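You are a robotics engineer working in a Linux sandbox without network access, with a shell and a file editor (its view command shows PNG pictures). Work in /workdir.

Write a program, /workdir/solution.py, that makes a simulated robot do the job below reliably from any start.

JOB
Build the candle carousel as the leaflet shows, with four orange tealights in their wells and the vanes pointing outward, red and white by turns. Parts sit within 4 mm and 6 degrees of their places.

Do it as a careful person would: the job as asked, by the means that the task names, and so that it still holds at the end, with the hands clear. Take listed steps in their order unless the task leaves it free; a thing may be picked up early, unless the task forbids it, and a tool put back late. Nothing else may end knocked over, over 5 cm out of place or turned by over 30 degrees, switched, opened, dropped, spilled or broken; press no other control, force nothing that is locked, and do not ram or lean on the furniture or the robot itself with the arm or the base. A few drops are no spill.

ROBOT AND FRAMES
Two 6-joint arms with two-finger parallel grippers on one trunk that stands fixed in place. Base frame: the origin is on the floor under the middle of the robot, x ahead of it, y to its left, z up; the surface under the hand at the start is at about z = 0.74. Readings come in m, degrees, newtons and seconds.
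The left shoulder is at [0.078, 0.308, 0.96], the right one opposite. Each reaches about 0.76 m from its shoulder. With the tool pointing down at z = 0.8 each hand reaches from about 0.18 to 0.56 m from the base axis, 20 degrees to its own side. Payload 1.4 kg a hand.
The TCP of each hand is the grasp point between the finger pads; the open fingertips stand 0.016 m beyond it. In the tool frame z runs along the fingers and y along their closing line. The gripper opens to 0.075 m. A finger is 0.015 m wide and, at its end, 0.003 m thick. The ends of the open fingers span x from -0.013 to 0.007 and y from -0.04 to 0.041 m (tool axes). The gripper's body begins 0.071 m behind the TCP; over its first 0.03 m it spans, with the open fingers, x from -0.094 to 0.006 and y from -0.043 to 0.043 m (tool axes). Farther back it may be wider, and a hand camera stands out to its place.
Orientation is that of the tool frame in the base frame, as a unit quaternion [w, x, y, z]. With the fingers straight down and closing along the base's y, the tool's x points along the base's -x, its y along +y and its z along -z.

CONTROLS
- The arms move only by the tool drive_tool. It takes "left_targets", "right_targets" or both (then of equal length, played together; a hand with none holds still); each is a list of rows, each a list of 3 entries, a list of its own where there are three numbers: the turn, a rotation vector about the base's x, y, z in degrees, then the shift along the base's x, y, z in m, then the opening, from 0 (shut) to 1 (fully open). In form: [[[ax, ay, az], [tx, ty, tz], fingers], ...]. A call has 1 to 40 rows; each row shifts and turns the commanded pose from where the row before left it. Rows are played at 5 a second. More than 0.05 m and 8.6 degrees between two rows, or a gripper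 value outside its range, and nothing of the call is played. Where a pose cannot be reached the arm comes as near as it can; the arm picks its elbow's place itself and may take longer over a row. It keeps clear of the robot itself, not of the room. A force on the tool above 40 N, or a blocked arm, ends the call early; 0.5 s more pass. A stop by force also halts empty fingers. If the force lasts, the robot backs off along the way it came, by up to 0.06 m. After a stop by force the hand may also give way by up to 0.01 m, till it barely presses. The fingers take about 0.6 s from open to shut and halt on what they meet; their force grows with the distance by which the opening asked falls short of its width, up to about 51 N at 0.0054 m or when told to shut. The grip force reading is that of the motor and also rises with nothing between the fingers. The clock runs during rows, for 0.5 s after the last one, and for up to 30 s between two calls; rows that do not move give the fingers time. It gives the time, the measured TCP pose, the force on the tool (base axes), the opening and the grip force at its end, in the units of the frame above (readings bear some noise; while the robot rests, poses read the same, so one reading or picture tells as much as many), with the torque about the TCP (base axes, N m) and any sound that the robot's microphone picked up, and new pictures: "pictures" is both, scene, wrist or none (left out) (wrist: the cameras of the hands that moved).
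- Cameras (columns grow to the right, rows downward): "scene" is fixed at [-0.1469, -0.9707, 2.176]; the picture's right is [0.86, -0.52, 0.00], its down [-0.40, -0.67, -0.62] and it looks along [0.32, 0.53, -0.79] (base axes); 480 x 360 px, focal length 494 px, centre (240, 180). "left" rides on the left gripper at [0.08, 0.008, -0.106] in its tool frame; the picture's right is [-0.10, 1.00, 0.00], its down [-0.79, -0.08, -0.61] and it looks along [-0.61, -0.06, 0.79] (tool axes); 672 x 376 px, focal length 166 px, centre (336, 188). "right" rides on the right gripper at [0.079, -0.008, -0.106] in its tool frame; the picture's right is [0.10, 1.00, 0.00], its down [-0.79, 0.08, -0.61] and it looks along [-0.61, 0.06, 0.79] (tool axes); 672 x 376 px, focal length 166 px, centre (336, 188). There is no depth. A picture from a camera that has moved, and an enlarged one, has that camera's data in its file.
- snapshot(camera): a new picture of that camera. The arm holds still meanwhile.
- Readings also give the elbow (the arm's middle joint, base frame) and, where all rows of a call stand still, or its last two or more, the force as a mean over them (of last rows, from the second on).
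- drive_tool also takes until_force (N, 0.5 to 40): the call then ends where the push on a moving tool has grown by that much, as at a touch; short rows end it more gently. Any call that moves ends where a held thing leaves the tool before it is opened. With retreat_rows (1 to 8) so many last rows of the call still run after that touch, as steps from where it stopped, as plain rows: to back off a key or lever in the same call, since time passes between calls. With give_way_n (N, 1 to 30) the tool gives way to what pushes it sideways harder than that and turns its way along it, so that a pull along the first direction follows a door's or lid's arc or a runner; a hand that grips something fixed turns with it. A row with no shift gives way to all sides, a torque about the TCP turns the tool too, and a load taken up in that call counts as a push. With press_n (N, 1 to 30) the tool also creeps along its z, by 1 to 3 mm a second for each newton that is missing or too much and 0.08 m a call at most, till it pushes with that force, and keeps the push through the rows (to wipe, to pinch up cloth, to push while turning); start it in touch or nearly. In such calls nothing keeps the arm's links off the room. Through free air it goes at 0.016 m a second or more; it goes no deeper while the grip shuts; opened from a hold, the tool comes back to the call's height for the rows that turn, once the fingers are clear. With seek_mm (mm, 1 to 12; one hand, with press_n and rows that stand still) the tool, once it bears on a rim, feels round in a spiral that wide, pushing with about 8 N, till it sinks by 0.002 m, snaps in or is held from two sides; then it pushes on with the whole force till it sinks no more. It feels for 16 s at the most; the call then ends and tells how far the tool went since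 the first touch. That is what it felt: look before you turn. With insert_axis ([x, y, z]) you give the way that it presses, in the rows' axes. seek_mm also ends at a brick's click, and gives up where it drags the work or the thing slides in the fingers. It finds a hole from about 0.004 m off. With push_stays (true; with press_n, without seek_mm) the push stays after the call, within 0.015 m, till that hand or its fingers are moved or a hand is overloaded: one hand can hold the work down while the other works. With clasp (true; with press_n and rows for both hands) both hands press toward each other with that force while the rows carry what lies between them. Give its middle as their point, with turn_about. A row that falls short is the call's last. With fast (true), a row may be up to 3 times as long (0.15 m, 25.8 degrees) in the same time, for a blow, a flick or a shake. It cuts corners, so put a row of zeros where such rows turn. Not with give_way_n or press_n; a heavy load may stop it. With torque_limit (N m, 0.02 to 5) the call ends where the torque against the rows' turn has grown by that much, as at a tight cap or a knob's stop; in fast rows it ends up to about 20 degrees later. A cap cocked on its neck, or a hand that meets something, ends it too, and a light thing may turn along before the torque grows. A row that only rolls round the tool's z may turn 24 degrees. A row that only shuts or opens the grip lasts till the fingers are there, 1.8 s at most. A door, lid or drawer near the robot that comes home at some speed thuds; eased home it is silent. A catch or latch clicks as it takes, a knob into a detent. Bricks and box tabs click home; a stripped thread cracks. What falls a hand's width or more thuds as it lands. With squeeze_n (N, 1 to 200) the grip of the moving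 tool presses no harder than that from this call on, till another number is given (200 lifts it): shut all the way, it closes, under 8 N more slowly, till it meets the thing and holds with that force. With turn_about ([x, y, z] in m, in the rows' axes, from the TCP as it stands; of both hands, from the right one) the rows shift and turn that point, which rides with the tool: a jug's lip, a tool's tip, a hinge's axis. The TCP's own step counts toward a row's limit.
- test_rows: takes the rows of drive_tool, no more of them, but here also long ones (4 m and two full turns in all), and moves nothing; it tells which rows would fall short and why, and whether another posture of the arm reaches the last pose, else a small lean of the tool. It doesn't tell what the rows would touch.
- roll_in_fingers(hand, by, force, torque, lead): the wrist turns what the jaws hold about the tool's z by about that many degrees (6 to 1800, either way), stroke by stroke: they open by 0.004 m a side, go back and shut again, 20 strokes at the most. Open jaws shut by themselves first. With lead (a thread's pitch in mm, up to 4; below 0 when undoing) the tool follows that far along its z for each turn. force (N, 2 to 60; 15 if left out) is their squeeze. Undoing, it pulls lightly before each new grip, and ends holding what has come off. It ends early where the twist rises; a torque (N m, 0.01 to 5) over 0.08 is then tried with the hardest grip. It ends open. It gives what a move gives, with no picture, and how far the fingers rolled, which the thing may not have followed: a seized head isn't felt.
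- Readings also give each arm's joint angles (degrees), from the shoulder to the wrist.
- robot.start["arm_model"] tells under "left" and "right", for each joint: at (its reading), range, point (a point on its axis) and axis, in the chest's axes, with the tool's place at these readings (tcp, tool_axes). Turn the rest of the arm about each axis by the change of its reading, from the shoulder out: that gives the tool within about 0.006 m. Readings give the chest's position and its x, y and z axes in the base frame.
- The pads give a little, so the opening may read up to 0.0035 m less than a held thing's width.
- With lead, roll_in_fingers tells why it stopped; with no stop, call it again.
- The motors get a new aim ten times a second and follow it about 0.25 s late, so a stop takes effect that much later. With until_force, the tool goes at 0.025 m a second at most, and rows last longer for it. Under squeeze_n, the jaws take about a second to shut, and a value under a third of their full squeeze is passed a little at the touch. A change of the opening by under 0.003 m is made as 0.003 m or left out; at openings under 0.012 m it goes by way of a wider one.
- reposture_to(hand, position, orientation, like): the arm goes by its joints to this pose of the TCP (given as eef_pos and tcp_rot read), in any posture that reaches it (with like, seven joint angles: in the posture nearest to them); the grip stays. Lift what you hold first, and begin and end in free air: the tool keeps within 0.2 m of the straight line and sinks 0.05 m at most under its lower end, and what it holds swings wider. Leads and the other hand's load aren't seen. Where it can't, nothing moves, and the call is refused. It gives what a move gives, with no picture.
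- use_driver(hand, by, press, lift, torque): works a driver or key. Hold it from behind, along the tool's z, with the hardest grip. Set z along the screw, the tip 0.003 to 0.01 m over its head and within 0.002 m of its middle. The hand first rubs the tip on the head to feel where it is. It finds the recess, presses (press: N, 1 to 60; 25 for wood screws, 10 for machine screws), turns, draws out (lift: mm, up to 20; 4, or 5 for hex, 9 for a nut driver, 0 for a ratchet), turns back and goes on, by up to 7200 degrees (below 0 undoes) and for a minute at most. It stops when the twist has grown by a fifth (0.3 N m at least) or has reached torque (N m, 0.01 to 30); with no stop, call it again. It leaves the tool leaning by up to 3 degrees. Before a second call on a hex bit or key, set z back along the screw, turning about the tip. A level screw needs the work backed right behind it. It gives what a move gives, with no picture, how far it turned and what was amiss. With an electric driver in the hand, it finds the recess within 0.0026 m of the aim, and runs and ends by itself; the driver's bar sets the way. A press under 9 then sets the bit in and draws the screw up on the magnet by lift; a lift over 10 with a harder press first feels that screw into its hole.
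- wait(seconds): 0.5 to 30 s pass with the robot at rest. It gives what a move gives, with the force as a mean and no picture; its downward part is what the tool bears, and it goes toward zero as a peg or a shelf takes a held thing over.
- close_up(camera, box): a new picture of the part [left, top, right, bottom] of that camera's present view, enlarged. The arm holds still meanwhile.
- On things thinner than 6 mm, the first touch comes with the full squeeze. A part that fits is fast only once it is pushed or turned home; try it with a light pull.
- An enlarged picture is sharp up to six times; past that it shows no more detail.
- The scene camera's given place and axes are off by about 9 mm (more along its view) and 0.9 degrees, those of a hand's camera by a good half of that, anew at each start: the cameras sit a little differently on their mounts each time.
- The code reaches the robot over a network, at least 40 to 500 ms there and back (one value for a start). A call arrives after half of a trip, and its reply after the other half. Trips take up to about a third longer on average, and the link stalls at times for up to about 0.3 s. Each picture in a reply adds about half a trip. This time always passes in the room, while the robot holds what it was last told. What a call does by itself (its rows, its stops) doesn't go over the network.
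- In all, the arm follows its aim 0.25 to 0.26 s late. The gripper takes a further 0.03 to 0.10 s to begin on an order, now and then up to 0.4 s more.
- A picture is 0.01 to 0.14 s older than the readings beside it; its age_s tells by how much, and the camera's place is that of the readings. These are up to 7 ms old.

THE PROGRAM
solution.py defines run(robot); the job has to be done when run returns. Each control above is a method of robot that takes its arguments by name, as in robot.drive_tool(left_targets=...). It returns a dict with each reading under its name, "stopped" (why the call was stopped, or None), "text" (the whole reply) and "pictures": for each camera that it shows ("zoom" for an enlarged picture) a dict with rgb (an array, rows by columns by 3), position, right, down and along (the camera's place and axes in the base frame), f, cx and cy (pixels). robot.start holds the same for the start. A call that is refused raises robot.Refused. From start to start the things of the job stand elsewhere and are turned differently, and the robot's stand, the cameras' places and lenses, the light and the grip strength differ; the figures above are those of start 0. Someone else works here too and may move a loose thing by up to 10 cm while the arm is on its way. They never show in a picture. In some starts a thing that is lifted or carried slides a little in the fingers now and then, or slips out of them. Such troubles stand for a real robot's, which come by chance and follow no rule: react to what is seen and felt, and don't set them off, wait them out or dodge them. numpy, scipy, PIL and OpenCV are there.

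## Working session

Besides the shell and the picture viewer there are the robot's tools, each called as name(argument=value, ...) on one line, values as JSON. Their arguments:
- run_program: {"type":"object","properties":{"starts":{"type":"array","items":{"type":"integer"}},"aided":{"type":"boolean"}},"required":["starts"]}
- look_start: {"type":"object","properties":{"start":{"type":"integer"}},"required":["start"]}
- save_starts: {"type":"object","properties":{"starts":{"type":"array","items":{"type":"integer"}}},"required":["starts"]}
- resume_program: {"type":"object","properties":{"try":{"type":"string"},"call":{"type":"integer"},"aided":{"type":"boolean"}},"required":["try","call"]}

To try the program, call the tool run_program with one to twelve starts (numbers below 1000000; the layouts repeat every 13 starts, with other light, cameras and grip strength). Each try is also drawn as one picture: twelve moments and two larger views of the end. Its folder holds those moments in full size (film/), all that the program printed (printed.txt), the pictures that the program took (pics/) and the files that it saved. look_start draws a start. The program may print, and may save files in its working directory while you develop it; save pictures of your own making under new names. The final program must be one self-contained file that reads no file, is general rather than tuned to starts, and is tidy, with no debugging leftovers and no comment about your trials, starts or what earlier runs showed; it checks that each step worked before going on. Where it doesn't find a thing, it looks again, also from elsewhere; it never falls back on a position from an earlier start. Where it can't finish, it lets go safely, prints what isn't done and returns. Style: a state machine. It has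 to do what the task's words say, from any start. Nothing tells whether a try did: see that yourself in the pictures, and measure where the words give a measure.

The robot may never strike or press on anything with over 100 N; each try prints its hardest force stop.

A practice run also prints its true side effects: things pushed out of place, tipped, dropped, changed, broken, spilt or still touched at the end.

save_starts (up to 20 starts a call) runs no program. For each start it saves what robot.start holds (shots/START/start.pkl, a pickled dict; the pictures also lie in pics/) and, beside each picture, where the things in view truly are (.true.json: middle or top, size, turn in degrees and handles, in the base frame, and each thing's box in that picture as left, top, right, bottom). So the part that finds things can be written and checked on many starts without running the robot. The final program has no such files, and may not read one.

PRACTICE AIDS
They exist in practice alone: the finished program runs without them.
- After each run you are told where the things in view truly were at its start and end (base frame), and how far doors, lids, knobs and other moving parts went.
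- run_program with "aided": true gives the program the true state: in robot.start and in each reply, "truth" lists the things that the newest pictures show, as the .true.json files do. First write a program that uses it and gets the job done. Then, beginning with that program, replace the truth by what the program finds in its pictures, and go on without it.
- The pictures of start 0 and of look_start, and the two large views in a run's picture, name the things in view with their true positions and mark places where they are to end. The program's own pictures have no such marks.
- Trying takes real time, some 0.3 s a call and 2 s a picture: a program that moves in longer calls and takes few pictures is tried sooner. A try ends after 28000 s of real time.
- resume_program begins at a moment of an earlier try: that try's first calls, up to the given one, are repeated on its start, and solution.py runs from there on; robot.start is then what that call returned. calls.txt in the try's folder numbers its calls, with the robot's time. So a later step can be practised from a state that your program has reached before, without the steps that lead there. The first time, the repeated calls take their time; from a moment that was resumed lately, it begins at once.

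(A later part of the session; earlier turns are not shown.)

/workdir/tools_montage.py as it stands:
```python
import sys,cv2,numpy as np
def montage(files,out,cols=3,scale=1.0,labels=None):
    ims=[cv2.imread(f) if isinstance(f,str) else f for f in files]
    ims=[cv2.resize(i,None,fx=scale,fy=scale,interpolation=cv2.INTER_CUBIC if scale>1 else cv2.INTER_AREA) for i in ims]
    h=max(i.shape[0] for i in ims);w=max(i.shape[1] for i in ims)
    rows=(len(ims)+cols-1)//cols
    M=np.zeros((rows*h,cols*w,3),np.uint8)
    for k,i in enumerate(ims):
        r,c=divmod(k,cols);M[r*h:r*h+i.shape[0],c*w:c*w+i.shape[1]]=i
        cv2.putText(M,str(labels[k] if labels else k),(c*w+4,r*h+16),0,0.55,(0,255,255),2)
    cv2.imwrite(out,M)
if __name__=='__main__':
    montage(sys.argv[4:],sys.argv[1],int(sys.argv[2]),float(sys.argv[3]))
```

```bash
cd /workdir && ls && ls src 2>/dev/null; wc -l src/* 2>/dev/null; cat dev.py
```

```text
dev.py
exp
pics
py
runs
shots
solution.py
src
start0
tmp
tools_montage.py
a_geom.py
b_shapes.py
c_sight.py
d_grips.py
d_parts.py
e_belief.py
f_arm.py
g_scene.py
  170 src/a_geom.py
  154 src/b_shapes.py
  238 src/c_sight.py
   63 src/d_grips.py
  147 src/d_parts.py
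   95 src/e_belief.py
  213 src/f_arm.py
  138 src/g_scene.py
 1218 total
import pickle,glob,sys,cv2,numpy as np
np.set_printoptions(precision=4,suppress=True,linewidth=200)
def load(run):
    if isinstance(run,int): run=glob.glob(f'/workdir/runs/{run:03d}_*')[0]
    out=[]
    with open(run+'/log.pkl','rb') as f:
        while True:
            try: n,name,k,rep,tag=pickle.load(f)
            except Exception: break
            for p in rep['pictures'].values(): p['rgb']=cv2.imdecode(p['rgb'],1)[...,::-1].copy()
            out.append((n,name,k,rep,tag))
    return out
from tools_montage import montage
def show(ims,cols=3,scale=1.0,labels=None,out='/workdir/tmp/m.png'):
    montage([np.ascontiguousarray(i[...,::-1]) for i in ims],out,cols,scale,labels)
def lib(*names):
    return ''.join(open(f'/workdir/src/{n}.py').read() for n in names)
def draw(view,items,blockers=(),img=None,scale=1):
    im=np.ascontiguousarray(np.clip(view.rgb,0,255).astype(np.uint8)) if img is None else img
    if scale!=1: im=cv2.resize(im,None,fx=scale,fy=scale,interpolation=cv2.INTER_CUBIC)
    for k,(shape,T) in enumerate(items):
        _,P,uv,n,tone,ol=view.edge_points(shape,T,blockers)
        for p,o in zip(uv,ol):
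            cv2.circle(im,tuple(int(x) for x in ((p+0.5)*scale-0.5)*16),14,[(0,255,0),(0,255,255),(255,0,255),(255,255,0)][k%4] if o else (0,120,255),-1,cv2.LINE_AA,4)
    return im
def piccam(p):
    T=np.eye(4); R=np.column_stack([p['right'],p['down'],p['along']]); u,s,v=np.linalg.svd(R); T[:3,:3]=u@v; T[:3,3]=p['position']; return T
```

```bash
cd /workdir && cat src/a_geom.py src/b_shapes.py
```

```text
"""Builds the candle carousel with two arms, guided by the hand cameras."""
import functools
import itertools
import math

import cv2
import numpy as np
from scipy import ndimage
from scipy.linalg import block_diag
from scipy.spatial import ConvexHull
from scipy.spatial.transform import Rotation

# ---------------------------------------------------------------- geometry

EX, EY, EZ = np.eye(3)
RAD = math.pi / 180


def unit(v):
    v = np.asarray(v, float)
    return v / (np.linalg.norm(v, axis=-1, keepdims=True) + 1e-12)


def cross(a, b):
    return np.array([a[1] * b[2] - a[2] * b[1], a[2] * b[0] - a[0] * b[2], a[0] * b[1] - a[1] * b[0]])


def skew(v):
    return np.array([[0, -v[2], v[1]], [v[2], 0, -v[0]], [-v[1], v[0], 0]], float)


def rot(v):
    """Rotation matrix of a rotation vector (radians)."""
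    return cv2.Rodrigues(np.asarray(v, float).reshape(3, 1))[0]


def rotvec(R):
    w = np.array([R[2, 1] - R[1, 2], R[0, 2] - R[2, 0], R[1, 0] - R[0, 1]]) / 2
    s, c = math.sqrt(w @ w), (R[0, 0] + R[1, 1] + R[2, 2] - 1) / 2
    if c < -0.9:
        return Rotation.from_matrix(R).as_rotvec()
    return w if s < 1e-9 else w * (math.atan2(s, c) / s)


def pose(R=None, p=(0, 0, 0)):
    T = np.eye(4)
    if R is not None:
        T[:3, :3] = R
    T[:3, 3] = p
    return T


def inv(T):
    return pose(T[:3, :3].T, -T[:3, :3].T @ T[:3, 3])


def apply(T, P):
    return np.asarray(P) @ T[:3, :3].T + T[:3, 3]


def shifted(T, d):
    return pose(T[:3, :3], T[:3, 3] + d)


def nudged(T, x):
    """T shifted by x[:3] and turned about its own origin by x[3:], both in the outer frame."""
    return pose(rot(x[3:6]) @ T[:3, :3], T[:3, 3] + x[:3])


def gap(A, B):
    """The step that nudges A onto B."""
    return np.r_[B[:3, 3] - A[:3, 3], rotvec(B[:3, :3] @ A[:3, :3].T)]


def carry(arm):
    """How a nudge of a frame moves a point at the end of that arm."""
    M = np.eye(6)
    M[:3, 3:] = -skew(arm)
    return M


def turn_about(point, v):
    R = rot(v)
    return pose(R, point - R @ point)


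def angle(a, b):
    return math.atan2(np.linalg.norm(cross(a, b)), np.dot(a, b))


def swing(a, b):
    """Smallest rotation vector that takes direction a to direction b."""
    return unit(cross(a, b)) * angle(a, b)


def frame(z, x):
    """Rotation with the given z axis and an x axis as near to x as it can be."""
    z = unit(z)
    y = cross(z, x)
    y = unit(y if np.linalg.norm(y) > 1e-6 else cross(z, [0.3, 0.8, 0.5]))
    return np.column_stack([cross(y, z), y, z])


def heading(a):
    return np.array([math.cos(a), math.sin(a), 0.0])


def wrap(a, period=2 * math.pi):
    return (a + period / 2) % period - period / 2


def from_reading(p, q):
    return pose(Rotation.from_quat([q[1], q[2], q[3], q[0]]).as_matrix(), p)


class Chain:
    """Kinematics of one arm, from the robot's own description of it."""

    JOINTS = [0, 1, 3, 4, 5, 6]

    def __init__(self, model, chest):
        M, self.points, self.axes = np.eye(4), [], []
        for j in self.JOINTS:
            p, a = np.array(model['point'][j]), unit(model['axis'][j])
            self.points.append(apply(chest @ M, p))
            self.axes.append(unit((chest @ M)[:3, :3] @ a))
            M = M @ turn_about(p, -model['at'][j] * RAD * a)
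        axes = np.array(model['tool_axes']).T
        self.tool = chest @ M @ pose(frame(axes[:, 2], axes[:, 0]), model['tcp'])
        self.low, self.high = np.array(model['range'])[self.JOINTS].T * RAD
        self.skews = [(skew(a), skew(a) @ skew(a)) for a in self.axes]

    def links(self, q):
        """The tool's pose, and each joint's point and axis."""
        R, t, P, A = np.eye(3), np.zeros(3), np.empty((6, 3)), np.empty((6, 3))
        for j, (K, K2) in enumerate(self.skews):
            P[j], A[j] = R @ self.points[j] + t, R @ self.axes[j]
            R = R + R @ (math.sin(q[j]) * K + (1 - math.cos(q[j])) * K2)
            t = P[j] - R @ self.points[j]
        return pose(R, t) @ self.tool, P, A

    def forward(self, q):
        return self.links(q)[0]

    def jacobian(self, q):
        T, P, A = self.links(q)
        return T, np.vstack([np.cross(A, T[:3, 3] - P).T, A.T])

    def inverse(self, T):
        """The joint angles (elbow up) for one pose or an array of them; not a number where out of reach."""
        root, shoulder, elbow, wrist, _, roll = self.points
        hand, x, y, z = self.axes[0][2], T[..., :3, 0], T[..., :3, 1], T[..., :3, 2]
        centre = (T @ inv(self.tool) @ [roll[0], root[1], roll[2], 1])[..., :3] - root
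        turn = np.arctan2(centre[..., 1], centre[..., 0])
        c, s = np.cos(turn), np.sin(turn)

        def ahead(v):
            return v[..., 0] * c + v[..., 1] * s

        pitch, link = np.arctan2(ahead(z), z[..., 2]), roll[2] - wrist[2]
        r = ahead(centre) - (shoulder[0] - root[0]) - link * np.sin(pitch)
        h = centre[..., 2] - (shoulder[2] - root[2]) - link * np.cos(pitch)
        upper, fore = elbow[2] - shoulder[2], np.linalg.norm(wrist - elbow)
        fold = (r * r + h * h - upper ** 2 - fore ** 2) / (2 * upper * fore)
        bend = np.arccos(np.where(np.abs(fold) < 1, fold, np.nan))
        lift = np.arctan2(r, h) - np.arctan2(fore * np.sin(bend), upper + fore * fold)
        bend = bend - math.atan2(wrist[0] - elbow[0], wrist[2] - elbow[2])
        aside = np.arccos(np.clip((z[..., 1] * c - z[..., 0] * s) * hand, -1, 1))
        spin = np.arctan2(*[ahead(v) * np.cos(pitch) - v[..., 2] * np.sin(pitch) for v in (y, x)])
        return np.stack([turn * hand, lift, bend, wrap(pitch - lift - bend), aside, -hand * spin], -1)


# ---------------------------------------------------------------- shapes

MM = 0.001

# How a colour falls when an edge is crossed from the inside; 'any' takes every step.
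TONES = {'any': (0, 0, 0), 'red': (0.9, -1.2, 0), 'yellow': (0, 1.1, -1.5), 'green': (-1.5, 1.4, 0),
         'warm': (1.0, 0, -1.1), 'dark': (-0.33, -0.33, -0.33)}
TONE_WAYS = np.array(list(TONES.values()))


class Shape:
    """A body as convex pieces (for hiding and bumping) and sampled edges (for fitting), drawn in mm."""

    def __init__(self, step=1.5):
        self.step, self.hulls, self.cones, self.rows, self.pieces, self.skin = step, [], [], [], [], []

    def line(self, a, b, n1, n2, out, tone):
        """A straight edge between the faces with normals n1 and n2."""
        a, b = np.array(a, float), np.array(b, float)
        for s in self.spread(np.linalg.norm(b - a)):
            self.rows.append(np.r_[(a + s * (b - a)) * MM, unit(b - a), n1, n2, out, list(TONES).index(tone)])

    def spread(self, length):
        n = int(length / self.step + 0.3)
        return (np.arange(n) + 0.8) / (n + 0.6)

    def circle(self, centre, r, n1=(0, 1), n2=(0, 1), out=1, tone='any'):
        """A level circle; the normals of its faces are given as (outward, upward)."""
        n = max(12, int(2 * math.pi * r / self.step))
        for e in map(heading, (np.arange(n) + 0.5) * 2 * math.pi / n):
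            f1, f2 = unit(n1[0] * e + n1[1] * EZ), unit(n2[0] * e + n2[1] * EZ)
            away = out * e if n1 == n2 else f1 + f2
            self.rows.append(np.r_[(centre + r * e) * MM, cross(EZ, e), f1, f2, away, list(TONES).index(tone)])

    def socket(self, centre, way, half=4.28):
        """The mouth of a square hole in a level face."""
        corners = [centre + half * (a * way + b * cross(EZ, way)) for a, b in ((-1, -1), (1, -1), (1, 1), (-1, 1))]
        for a, b in zip(corners, corners[1:] + corners[:1]):
            self.line(a, b, EZ, EZ, a + b - 2 * np.array(centre), 'dark')

    def solid(self, corners, ridges=()):
        """A convex piece; points along its ridges stand for it when it is tested against another."""
        corners = np.array(corners, float) * MM
        planes = ConvexHull(corners).equations
        self.hulls.append(planes[np.unique(np.round(planes, 5) + 0.0, axis=0, return_index=True)[1]])
        self.pieces.append(corners)
        for i, j in ridges:
            n = int(np.linalg.norm(corners[i] - corners[j]) / (3 * self.step * MM)) + 2
            self.skin.append(np.linspace(corners[i], corners[j], n))

    def prism(self, lower, upper, tone='any', keep=None):
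        """The body between two matching convex polygons; keep(a, b) tells which edges show in pictures."""
        lower, upper = np.array(lower, float), np.array(upper, float)
        middle, n = np.vstack([lower, upper]).mean(0), len(lower)
        rings = [(k + i, k + (i + 1) % n) for k in (0, n) for i in range(n)]
        self.solid(np.vstack([lower, upper]), rings + [(i, n + i) for i in range(n)])

        def face(a, b, c):
            v = unit(cross(b - a, c - a))
            return v if v @ (a - middle) > 0 else -v

        sides = [face(lower[i], lower[(i + 1) % n], upper[i]) for i in range(n)]
        for i in range(n):
            edges = [(lower[i], upper[i], sides[i - 1])]
            edges += [(ring[i], ring[(i + 1) % n], face(*ring[:3])) for ring in (lower, upper)]
            for a, b, other in edges:
                if tone and (keep is None or keep(a, b)):
                    self.line(a, b, other, sides[i], other + sides[i], tone)

    def box(self, low, high, tone='any', keep=None):
        ring = [(low[0], low[1]), (high[0], low[1]), (high[0], high[1]), (low[0], high[1])]
        self.prism([(*c, low[2]) for c in ring], [(*c, high[2]) for c in ring], tone, keep)

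    def turned(self, profile, tone='any', rims=True):
        """A body of revolution about z; profile lists (radius, height) from the bottom up."""
        points = [(0.0, profile[0][1])] + list(profile) + [(0.0, profile[-1][1])]
        normals = [tuple(unit([z1 - z0, r0 - r1])) for (r0, z0), (r1, z1) in zip(points, points[1:])]
        for (r, z), n1, n2 in zip(profile, normals, normals[1:]):
            if rims and n1[0] * n2[1] - n1[1] * n2[0] > 0:
                self.circle(z * EZ, r, n1, n2, tone=tone)
        for (r0, z0), (r1, z1) in zip(profile, profile[1:]):
            if z1 > z0:
                n = 8 if max(r0, r1) < 9 else 20
                around = np.array([heading(a) for a in np.arange(n) * 2 * math.pi / n])
                self.solid(np.vstack([around * r0 + z0 * EZ, around * r1 + z1 * EZ]), [(i, n + i) for i in range(n)])
                self.cones.append((r0 * MM, z0 * MM, r1 * MM, z1 * MM, self.spread(z1 - z0), list(TONES).index(tone)))

    def done(self):
        self.rows = np.array(self.rows).reshape(-1, 16)
        self.planes, self.starts = np.vstack(self.hulls), np.cumsum([0] + [len(h) for h in self.hulls[:-1]])
        self.corners = np.vstack(self.pieces)
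        self.skin = np.unique(np.round(np.vstack(self.skin), 5), axis=0)
        self.low, self.high = self.corners.min(0), self.corners.max(0)
        self.middle = (self.low + self.high) / 2
        self.radius = np.linalg.norm(self.corners - self.middle, axis=1).max()
        return self

    def hides(self, P, eye, skin=-5e-5):
        """Which points lie behind or inside the shape (grown by skin); a piece round the eye hides nothing."""
        rays = eye - P
        s = np.clip(((self.middle - P) * rays).sum(1) / (rays * rays).sum(1), 0, 1)
        hidden = np.linalg.norm(P + s[:, None] * rays - self.middle, axis=1) < self.radius + skin
        if hidden.any():
            a = P[hidden] @ self.planes[:, :3].T + self.planes[:, 3] - skin
            b = self.planes[:, :3] @ eye + self.planes[:, 3] - skin
            t = a / (a - b + 1e-15)
            enter = np.maximum.reduceat(np.where(a > 0, np.where(b > 0, 2, t), 0), self.starts, axis=1)
            leave = np.minimum.reduceat(np.where((a <= 0) & (b > 0), t, 1), self.starts, axis=1)
            hidden[hidden] = ((enter < leave) & (np.maximum.reduceat(b, self.starts) > 0)).any(1)
        return hidden

    def distance(self, P, enough, radii=0.0):
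        """About how far the nearest of some balls is from the shape, if less than enough; below zero inside."""
        radii = np.broadcast_to(radii, len(P))
        near = np.maximum(self.low - P, P - self.high).max(1) < enough + radii
        if not near.any():
            return enough
        heights = np.maximum.reduceat(P[near] @ self.planes[:, :3].T + self.planes[:, 3], self.starts, axis=1)
        return min(enough, (heights.min(1) - radii[near]).min())

    def edges(self, eye):
        """All edge samples: points, tangents, outward ways, tones, 'faces the eye', 'is outline'."""
        rows = [self.rows]
        for r0, z0, r1, z1, s, tone in self.cones:
            slope = (r1 - r0) / (z1 - z0)
            c = (r0 + slope * (eye[2] - z0)) / (math.hypot(eye[0], eye[1]) + 1e-9)
            for side in (1, -1):
                e = heading(math.atan2(eye[1], eye[0]) + side * math.acos(max(-1, min(1, c))))
                a, b = e * r0 + z0 * EZ, e * r1 + z1 * EZ
                look = unit(eye - a) * (abs(c) < 0.97)
                rest = np.concatenate([unit(b - a), look, -look, e - slope * EZ, [tone]])
                rows.append(np.hstack([a + s[:, None] * (b - a), np.tile(rest, (len(s), 1))]))
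        rows = np.vstack(rows)
        P = rows[:, :3]
        look = unit(eye - P)
        f1, f2 = (look * rows[:, 6:9]).sum(1), (look * rows[:, 9:12]).sum(1)
        flat = (rows[:, 6:9] == rows[:, 9:12]).all(1)
        return P, rows[:, 3:6], rows[:, 12:15], rows[:, 15].astype(int), np.maximum(f1, f2) > 0.03, (f1 * f2 < 0) | flat


def clearance(a, A, b, B, enough):
    """About how far the shapes a at A and b at B are apart, if less than enough."""
    if np.linalg.norm(apply(A, a.middle) - apply(B, b.middle)) > a.radius + b.radius + enough:
        return enough
    M = inv(B) @ A
    return a.distance(apply(inv(M), b.skin), b.distance(apply(M, a.skin), enough))


def block(low, high, step=10):
    s = Shape(step)
    s.box(low, high, None)
    return s.done()
```

```bash
cd /workdir && cat src/c_sight.py src/d_parts.py
```

```text
# ---------------------------------------------------------------- pictures

def ramp(x, a, b):
    return np.clip((x - a) / (b - a), 0, 1)


def doubt(shift, turn):
    """Covariance of a pose that is known to within shift (mm) and turn (degrees), per axis."""
    return np.diag(np.r_[np.ones(3) * shift * MM, np.ones(3) * turn * RAD] ** 2)


class Lens:
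    """A pinhole camera at the pose C."""

    def __init__(self, C, f, size, centre=None):
        self.C, self.f, self.size = C, f, np.array(size)
        self.centre = (self.size / 2 if centre is None else np.array(centre)) - 0.5

    @property
    def eye(self):
        return self.C[:3, 3]

    def project(self, P):
        """Pixels and depths of points."""
        X = (P - self.eye) @ self.C[:3, :3]
        return X[..., :2] / np.maximum(X[..., 2:], 1e-3) * self.f + self.centre, X[..., 2]

    def rays(self, uv):
        xy = (np.asarray(uv, float) - self.centre) / self.f
        return unit(np.concatenate([xy, np.ones(xy.shape[:-1] + (1,))], -1) @ self.C[:3, :3].T)

    def on_level(self, uv, z):
        """Where the pixels' rays meet the level plane at height z."""
        d = self.rays(uv)
        return self.eye + d * ((z - self.eye[2]) / np.minimum(d[..., 2:], -1e-3))

    def inside(self, uv, margin=0):
        return ((uv >= margin) & (uv <= self.size - 1 - margin)).all(-1)

    def silhouette(self, pieces, T):
        mask = np.zeros(self.size[::-1], np.uint8)
        for corners in pieces:
            uv, depth = self.project(apply(T, corners))
            if depth.min() > 0.004:
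                cv2.fillConvexPoly(mask, cv2.convexHull((np.clip(uv, -2e4, 2e4) * 8).astype(np.int32)), 1, shift=3)
        return mask

    def towards(self, point, pixel, half):
        """A small camera at the same place that looks at point, where a pixel is that wide."""
        return Lens(pose(frame(point - self.eye, self.C[:3, 0]), self.eye),
                    np.linalg.norm(point - self.eye) / pixel, (2 * half + 1, 2 * half + 1))


class View(Lens):
    """One picture; cast is its camera's colour cast, as red over green and green over blue."""

    UNSEEN = 0.3
    TABLE_TINT = np.array([-0.06, 0.06])

    def __init__(self, picture, C, cast=(0, 0)):
        super().__init__(C, picture['f'], picture['rgb'].shape[1::-1], (picture['cx'], picture['cy']))
        self.rgb = cv2.GaussianBlur(picture['rgb'].astype(np.float32), (0, 0), 0.7)
        self.cast, self.maps = cast, {}

    def chroma(self):
        r, g, b = np.moveaxis(np.log(cv2.GaussianBlur(self.rgb, (0, 0), 0.8) + 8), 2, 0)
        return r - g - float(self.cast[0]), g - b - float(self.cast[1]), np.exp(np.maximum(r, g)) - 8

    def table_cast(self, P):
        """The colour cast, taken from a grid of points most of which lie on the pale table top."""
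        rg, gb, light = (self.sample(x, self.project(P)[0], 0) for x in self.chroma())
        tints, tint = np.stack([rg, gb], -1)[(light > 100) & (light < 245)], self.TABLE_TINT
        for window in (0.25, 0.12, 0.06):
            near = tints[np.abs(tints - tint).max(1) < window]
            tint = np.median(near, axis=0) if len(near) else tint
        return self.cast + tint - self.TABLE_TINT

    def chance(self, colour):
        """For each pixel, how well it has the colour."""
        if not self.maps:
            rg, gb, light = self.chroma()
            grey = ramp(np.abs(gb - 0.05), 0.16, 0.11) * ramp(rg, 0.17, 0.11)
            warm = ramp(rg + gb, 0.24, 0.36) * ramp(rg - gb, 0.35, 0.2)
            self.maps = {'red': ramp(rg - gb, 0.2, 0.4) * ramp(rg, 0.3, 0.45),
                         'green': ramp(rg, -0.17, -0.28),
                         'wood': warm * ramp(gb, 0.75, 0.6) * ramp(light, 30, 50),
                         'wax': warm * ramp(light, 150, 195) * ramp(rg, 0.03, 0.08),
                         'brass': ramp(gb, 0.5, 0.7),
                         'white': np.maximum(grey * ramp(rg, -0.04, -0.01) * ramp(light, 100, 135),
                                             ramp(self.rgb[..., 0], 238, 250) * ramp(self.rgb[..., 2], 205, 220)),
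                         'black': ramp(light, 120, 95) * ramp(np.abs(rg) + np.abs(gb), 0.35, 0.25)}
        return self.maps[colour]

    def sample(self, image, uv, outside=None):
        uv = np.asarray(uv, np.float32)
        border = cv2.BORDER_REPLICATE if outside is None else cv2.BORDER_CONSTANT
        return cv2.remap(image, uv[..., 0], uv[..., 1], cv2.INTER_LINEAR, borderMode=border, borderValue=outside or 0)

    def field(self, colour, P, masks):
        """The colour's chance at a grid of points; undecided where the picture doesn't show them."""
        chance = self.chance(colour).copy()
        for pieces, T in masks:
            chance[self.silhouette(pieces, T) > 0] = self.UNSEEN
        uv = self.project(P)[0]
        rows, columns = np.array(uv.shape[:2]) // 2
        stride = np.linalg.norm(uv[rows, columns] - uv[rows, columns - 1])
        return self.sample(cv2.GaussianBlur(chance, (0, 0), np.clip(0.4 * stride, 0.3, 6)), uv, self.UNSEEN)

    def edge_points(self, shape, T, blockers=()):
        """The shape's edge samples that this picture shows, and their outward normals in it."""
        eye = apply(inv(T), self.eye)
        P, along, out, tone, facing, outline = shape.edges(eye)
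        X = apply(T, P)
        uv, depth = self.project(X)
        index = np.flatnonzero(facing & (depth > 0.02) & self.inside(uv, 3))
        index = index[~shape.hides(P[index], eye)]
        for other, B in blockers:
            B = inv(B)
            index = index[~other.hides(apply(B, X[index]), apply(B, self.eye), 0.6 * MM)]
        t = self.project(apply(T, P[index] + 1e-4 * along[index]))[0] - uv[index]
        broadside = np.linalg.norm(t, axis=1) * depth[index] / self.f > 2e-5
        index, t = index[broadside], unit(t[broadside])
        n = np.column_stack([t[:, 1], -t[:, 0]])
        away = self.project(apply(T, P[index] + 1e-4 * out[index]))[0] - uv[index]
        n *= np.where((n * away).sum(1) < 0, -1, 1)[:, None]
        return index, P[index], uv[index], n, tone[index], outline[index]

    def find_edges(self, uv, n, tone, reach):
        """Along each normal: offsets and strengths of the three clearest colour steps."""
        pitch = max(0.5, reach / 16)
        s = np.arange(-reach - 2 * pitch, reach + 2.5 * pitch, pitch)
        line = uv[:, None] + s[:, None] * n[:, None]
        side = np.column_stack([n[:, 1], -n[:, 0]])[:, None] * 1.3
        profile = sum(self.sample(self.rgb, line + k * side) for k in (-1, 0, 1)) / 3
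        drop = (profile[:, :-2] - profile[:, 2:]) / (0.4 * profile[:, 1:-1].mean(2, keepdims=True) + 30)
        drop /= min(2 * pitch, 2.0)
        grey = drop.mean(2)
        plain = np.sqrt(grey ** 2 + 1.5 * ((drop - grey[..., None]) ** 2).sum(2))
        score = np.where((tone == 0)[:, None], plain, np.einsum('nsc,nc->ns', drop, TONE_WAYS[tone]))
        a, b, c = score[:, :-2], score[:, 1:-1], score[:, 2:]
        peak = np.where((b > a) & (b >= c) & (b > 0.015), b, 0)
        offset = s[2:-2] + pitch * np.clip(0.5 * (c - a) / (2 * b - a - c + 1e-9), -0.5, 0.5)
        best = np.argsort(-peak, axis=1)[:, :3]
        return np.take_along_axis(offset, best, 1), np.take_along_axis(peak, best, 1)


class Fit:
    """A shape moved from the pose T (with that covariance) until its edges lie on those of a picture."""

    def __init__(self, view, shape, T, covariance, blockers=()):
        self.view, self.T, self.covariance = view, T, covariance
        self.support, self.shown = 0.0, 0.0
        middle = apply(T, shape.middle)
        self.range = np.linalg.norm(middle - view.eye)
        scale = view.f / self.range
        across = np.eye(3) - np.outer(*[unit(middle - view.eye)] * 2)
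        slack = math.sqrt(np.trace(across @ covariance[:3, :3]) / 2 + np.trace(covariance[3:, 3:]) * shape.radius ** 2 / 4)
        finest = max(2.5, 0.5 * MM * scale)
        reach = np.clip(2.5 * slack * scale, 1.5 * finest, 40)
        prior = np.zeros((7, 7))
        prior[:6, :6], prior[6, 6] = np.linalg.inv(covariance), (0.3 + 0.06 * MM * scale) ** -2
        grow = 0.0
        for reach in np.geomspace(reach, finest, int(math.log(reach / finest) / 0.6) + 2):
            _, P, uv, n, tone, outline = view.edge_points(shape, self.T, blockers)
            if outline.sum() < 10:
                return
            offset, strength = view.find_edges(uv, n, tone, reach)
            target = (uv * n).sum(1)[:, None] + offset
            trust = strength ** 2 / (strength + 0.08) / (strength[:, :1] + 1e-6) * np.where(outline, 1.0, 0.5)[:, None]
            density = min(1.0, 120 / len(P), shape.step * MM * scale / 3)
            for spread in np.maximum(reach * np.array([0.7, 0.5, 0.35, 0.25]), 0.6):
                X = apply(self.T, P)
                uv, depth = view.project(X)
                miss = target - ((uv * n).sum(1) + grow * outline)[:, None]
                share = trust / (1 + (miss / spread) ** 2) ** 2
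                share *= share / (share.sum(1, keepdims=True) + 1e-9) * density / max(spread, 0.8) ** 2
                g = np.column_stack([n * view.f, -((uv - view.centre) * n).sum(1)]) / depth[:, None] @ view.C[:3, :3].T
                J = np.column_stack([g, np.cross(X - self.T[:3, 3], g), outline])
                info, pull = (J.T * share.sum(1)) @ J, J.T @ (share * miss).sum(1)
                step = np.linalg.solve(info + prior, pull + prior @ np.r_[gap(self.T, T), -grow])
                self.T, grow = nudged(self.T, step), grow + step[6]
        met = ((np.abs(miss) < 0.48 * finest) & (strength > 0.025)).any(1) & outline
        self.support = met.sum() / outline.sum()
        self.shown = outline.sum() * shape.step * MM / (2 * math.pi * shape.radius)
        self.weigh(info, pull - info @ step, prior[6, 6], grow, shape)

    def weigh(self, info, pull, stiffness, grow, shape):
        """Sums the picture up as: rows @ (the step from T to the true pose) = values, within noise."""
        lean = info[:6, 6] / (info[6, 6] + stiffness)
        info, pull = info[:6, :6] - np.outer(lean, info[6, :6]), pull[:6] - lean * (pull[6] - stiffness * grow)
        gains, ways = np.linalg.eigh(info)
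        root = np.sqrt(np.maximum(gains, 1e-3))
        self.rows = root[:, None] * ways.T
        self.values = ways.T @ pull / root * (gains > 1)
        lever = carry(self.T[:3, 3] - apply(self.T, shape.middle))
        flaw = doubt(0.08, 0.1 + 0.1 * MM / shape.radius / RAD)
        flaw[:3, :3] += np.outer(*[(self.T[:3, 3] - self.view.eye) * 0.002] * 2)
        self.noise = np.eye(6) + self.rows @ lever @ flaw @ lever.T @ self.rows.T
        gain = self.covariance @ self.rows.T @ np.linalg.inv(self.rows @ self.covariance @ self.rows.T + self.noise)
        self.covariance = self.covariance - gain @ self.rows @ self.covariance


class Match:
    """Compares silhouettes of a kind of thing with its colour round one point of a picture."""

    def __init__(self, view, kind, point, masks, play=0.0):
        self.kind = kind
        half, self.play = int(1.3 * kind.span / kind.pixel) + 4, int(play * kind.span / kind.pixel)
        self.lens = view.towards(point, kind.pixel, half)
        self.wide = view.towards(point, kind.pixel, half + self.play)
        grid = np.stack(np.meshgrid(*map(np.arange, self.wide.size)), -1)
        self.field = view.field(kind.colour, view.eye + 0.3 * self.wide.rays(grid), masks)

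    def best(self, T):
        """The best likeness of the silhouette at T within the play, and the pixel where it is found."""
        mask = self.lens.silhouette(self.kind.patch, T)
        band = cv2.dilate(mask, np.ones((5, 5), np.uint8)) - mask
        kernel = (mask / (mask.sum() + 1) - band / (band.sum() + 1)).astype(np.float32)
        _, likeness, _, at = cv2.minMaxLoc(cv2.matchTemplate(self.field, kernel, cv2.TM_CCORR))
        return likeness, self.lens.centre + at

    def guesses(self, floor, count):
        """The likeliest poses in which the thing may lie on a floor of that height."""
        found, kind = [], self.kind
        for R, rise in kind.lies:
            likeness, uv = self.best(pose(R, self.lens.on_level(self.lens.centre, floor + rise) - R @ kind.heart))
            found.append((likeness, pose(R, self.wide.on_level(uv, floor + rise) - R @ kind.heart)))
        chosen = []
        for likeness, T in sorted(found, key=lambda f: -f[0])[:12 * count]:
            if likeness > 0.25 and all(kind.turn_between(T, other) > 28 * RAD for other in chosen):
                chosen.append(T)
        return chosen[:count]


def likeness(view, kind, T, masks):
    return Match(view, kind, apply(T, kind.heart), masks).best(T)[0]


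# ---------------------------------------------------------------- the things of the job

TABLE = 0.74
WELLS = [np.array([a, b, 0]) * 50.26 for a in (1, -1) for b in (1, -1)]
SOCKETS = [k * math.pi / 3 for k in range(6)]
SOCKET_RADIUS = 21.6
BLADE_AXIS, BLADE_PITCH = 6.25, 30 * RAD


def square(half, z):
    return [(-half, -half, z), (half, -half, z), (half, half, z), (-half, half, z)]


def base_shape():
    s = Shape(3)
    s.box((-82, -82, -26), (82, 82, 0), keep=lambda a, b: max(a[2], b[2]) == 0)
    for centre, outer, inner, tone in [(np.zeros(3), 31.97, 28.19, 'red')] + [(w, 24.67, 21.56, 'yellow') for w in WELLS]:
        s.circle(centre, outer, tone=tone)
        s.circle(centre, inner, out=-1, tone=tone)
    return s.done()


def board_shape(*racks):
    s = Shape(4)
    s.box((-130, -110, -9), (130, 110, 0), keep=lambda a, b: min(a[2], b[2]) == 0)
    for x0, x1, y0, y1, height in racks:
        s.box((x0, y0, 0), (x1, y1, height))
    return s.done()


def leaflet_shape():
    s = Shape(5)
    lean = np.array([math.sin(31 * RAD), 0, math.cos(31 * RAD)])
    ends = [[(0, y, 0), (200, y, 0), 300 * lean + y * EY] for y in (-210, 210)]
    s.prism(*ends, keep=lambda a, b: a[0] == b[0] == 0)
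    for y in (-210, 210):
        s.line(y * EY, 100 * lean + y * EY, cross(lean, EY), cross(lean, EY), y * EY, 'any')
    return s.done()


def tealight_shape(x=(18.4, 14.8)):
    s = Shape()
    s.turned([(19, 0), (19, 14.7)], rims=False)
    s.cones.clear()
    s.circle(x[1] * EZ, x[0], tone='warm')
    return s.done()


def spindle_shape(x=(1.5, 3, 3, 147, 1)):
    s = Shape()
    s.turned([(x[0], 0), (x[1], x[2]), (x[1], x[3]), (x[4], 150)], 'yellow', rims=False)
    s.circle(150 * EZ, x[4], (1, 0.5), (0, 1), tone='any')
    s.circle(np.zeros(3), x[0], (0, -1), (1, -0.5), tone='any')
    return s.done()


def tree_shape():
    s = Shape()
    s.turned([(12, 0), (12, 12), (25, 12), (25, 22), (20, 28), (20, 38), (15, 44), (15, 54), (10, 60), (10, 70), (5, 76)])
    return s.done()


def hub_shape():
    s = Shape()
    s.turned([(29.9, -30), (29.9, -1), (28.9, 0)])
    for a in SOCKETS:
        s.socket(SOCKET_RADIUS * heading(a), heading(a))
    return s.done()


def finial_shape(x=(8, 25, 1, 41)):
    s = Shape()
    s.turned([(1.5, -10), (3, -8.5), (3, 0), (x[0], 0), (x[0], x[1]), (x[2], x[3])], 'yellow', rims=False)
    s.circle(np.zeros(3), x[0], (0, -1), (1, 0), tone='yellow')
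    return s.done()


def vane_shape():
    s = Shape()
    s.box((-4, -4, 0), (28.7, 4, 12.5))
    s.prism(square(4, -12), square(4, 0))
    s.prism(square(2.5, -13.5), square(4, -12))
    rim = [(26, 9.1), (72, 22), (80, 18), (84, 8)]
    rim = [(x, -y) for x, y in rim] + rim[::-1]
    s.prism(*[[rot(BLADE_PITCH * EX) @ (x, y, z) + BLADE_AXIS * EZ for x, y in rim] for z in (-1.07, 1.07)])
    return s.done()


def turns(yaws, rolls=(0,), pitches=(0,)):
    return [rot(y * RAD * EZ) @ rot(p * RAD * EY) @ rot(r * RAD * EX) for y in yaws for p in pitches for r in rolls]


class Kind:
    """What a sort of thing looks like and how it may lie. patch is the part of it that has its colour."""

    def __init__(self, name, shape, colour, blob, lies, pixel=2.0, patch=None, folds=0, mark=0.75):
        self.name, self.shape, self.colour, self.pixel, self.folds = name, shape, colour, pixel * MM, folds
        self.patch = patch or shape.pieces
        points = np.vstack(self.patch)
        self.heart = (points.min(0) + points.max(0)) / 2
        self.span = np.linalg.norm(points - self.heart, axis=1).max()
        self.blob, self.mark = blob * MM, mark
        self.lies = [(R, -((shape.corners - self.heart) @ R[2]).min()) for R in lies]

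    def turn_between(self, A, B):
        """By how much two poses differ in their turn, leaving out what looks the same (folds: 0 is round)."""
        return np.linalg.norm(gap(self.nearest(A, B), B)[3:])

    def nearest(self, T, other):
        """Of the poses that look the same as T, the one that is turned most like the other."""
        M = T[:3, :3].T @ other[:3, :3]
        spin = math.atan2(M[1, 0] - M[0, 1], M[0, 0] + M[1, 1])
        return T @ pose(rot(EZ * (spin - (wrap(spin, 2 * math.pi / self.folds) if self.folds else 0))))


def disc(r, z):
    return [np.array([r * heading(a) + z * EZ for a in np.arange(20) * math.pi / 10]) * MM]


def leaning(*leans):
    return turns([0]) + turns(range(0, 360, 15), pitches=leans)


BOARD_TOP = [np.array(square(1, 0)) * (0.13, 0.11, 1)]
LEAFLET_FOOT = [np.array([(x, y, 1.66 * x) for x in (0, 0.015) for y in (-0.21, 0.21)])]
VANE_LIES = turns(range(0, 360, 12), range(0, 360, 30), (-14, 0, 14))

BASE = Kind('base', base_shape(), 'wood', 55, turns(range(0, 90, 5)), 5, folds=4, mark=0.65)
VANE_BOARD = Kind('vane board', board_shape((-93, 103, -24, -4, 15), (-93, 103, 88, 108, 15)), 'black', 80,
                  turns(range(-40, 41, 5)), 6, BOARD_TOP, 1, 0.57)
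SPINDLE_BOARD = Kind('spindle board', board_shape((80.5, 109, -20.5, 101, 22)), 'black', 80,
                     turns(range(-40, 41, 5)), 6, BOARD_TOP, 1, 0.6)
LEAFLET = Kind('leaflet', leaflet_shape(), 'white', 40, turns(range(-21, 22, 3)), 5, LEAFLET_FOOT, 1, 0.45)
TEALIGHT = Kind('tealight', tealight_shape(), 'wax', 11, leaning(15, 30), 1.2, disc(18.4, 15))
SPINDLE = Kind('spindle', spindle_shape(), 'brass', 4, turns([0]) + turns(range(0, 180, 4), pitches=(78, 90, 102)),
               1.8, mark=0.64)
TREE = Kind('tree', tree_shape(), 'green', 14, leaning(18, 40, 65, 88, 106), mark=0.68)
HUB = Kind('hub', hub_shape(), 'wood', 18, leaning(15, 30, 90), folds=6)
FINIAL = Kind('finial', finial_shape(), 'brass', 6, leaning(75, 90, 105), 1.2)
RED_VANE = Kind('red vane', vane_shape(), 'red', 10, VANE_LIES, folds=1)
WHITE_VANE = Kind('white vane', RED_VANE.shape, 'white', 10, VANE_LIES, folds=1)

BOARDS = (VANE_BOARD, SPINDLE_BOARD)
FLAT = (BASE, LEAFLET) + BOARDS
VANES = (RED_VANE, WHITE_VANE)
```

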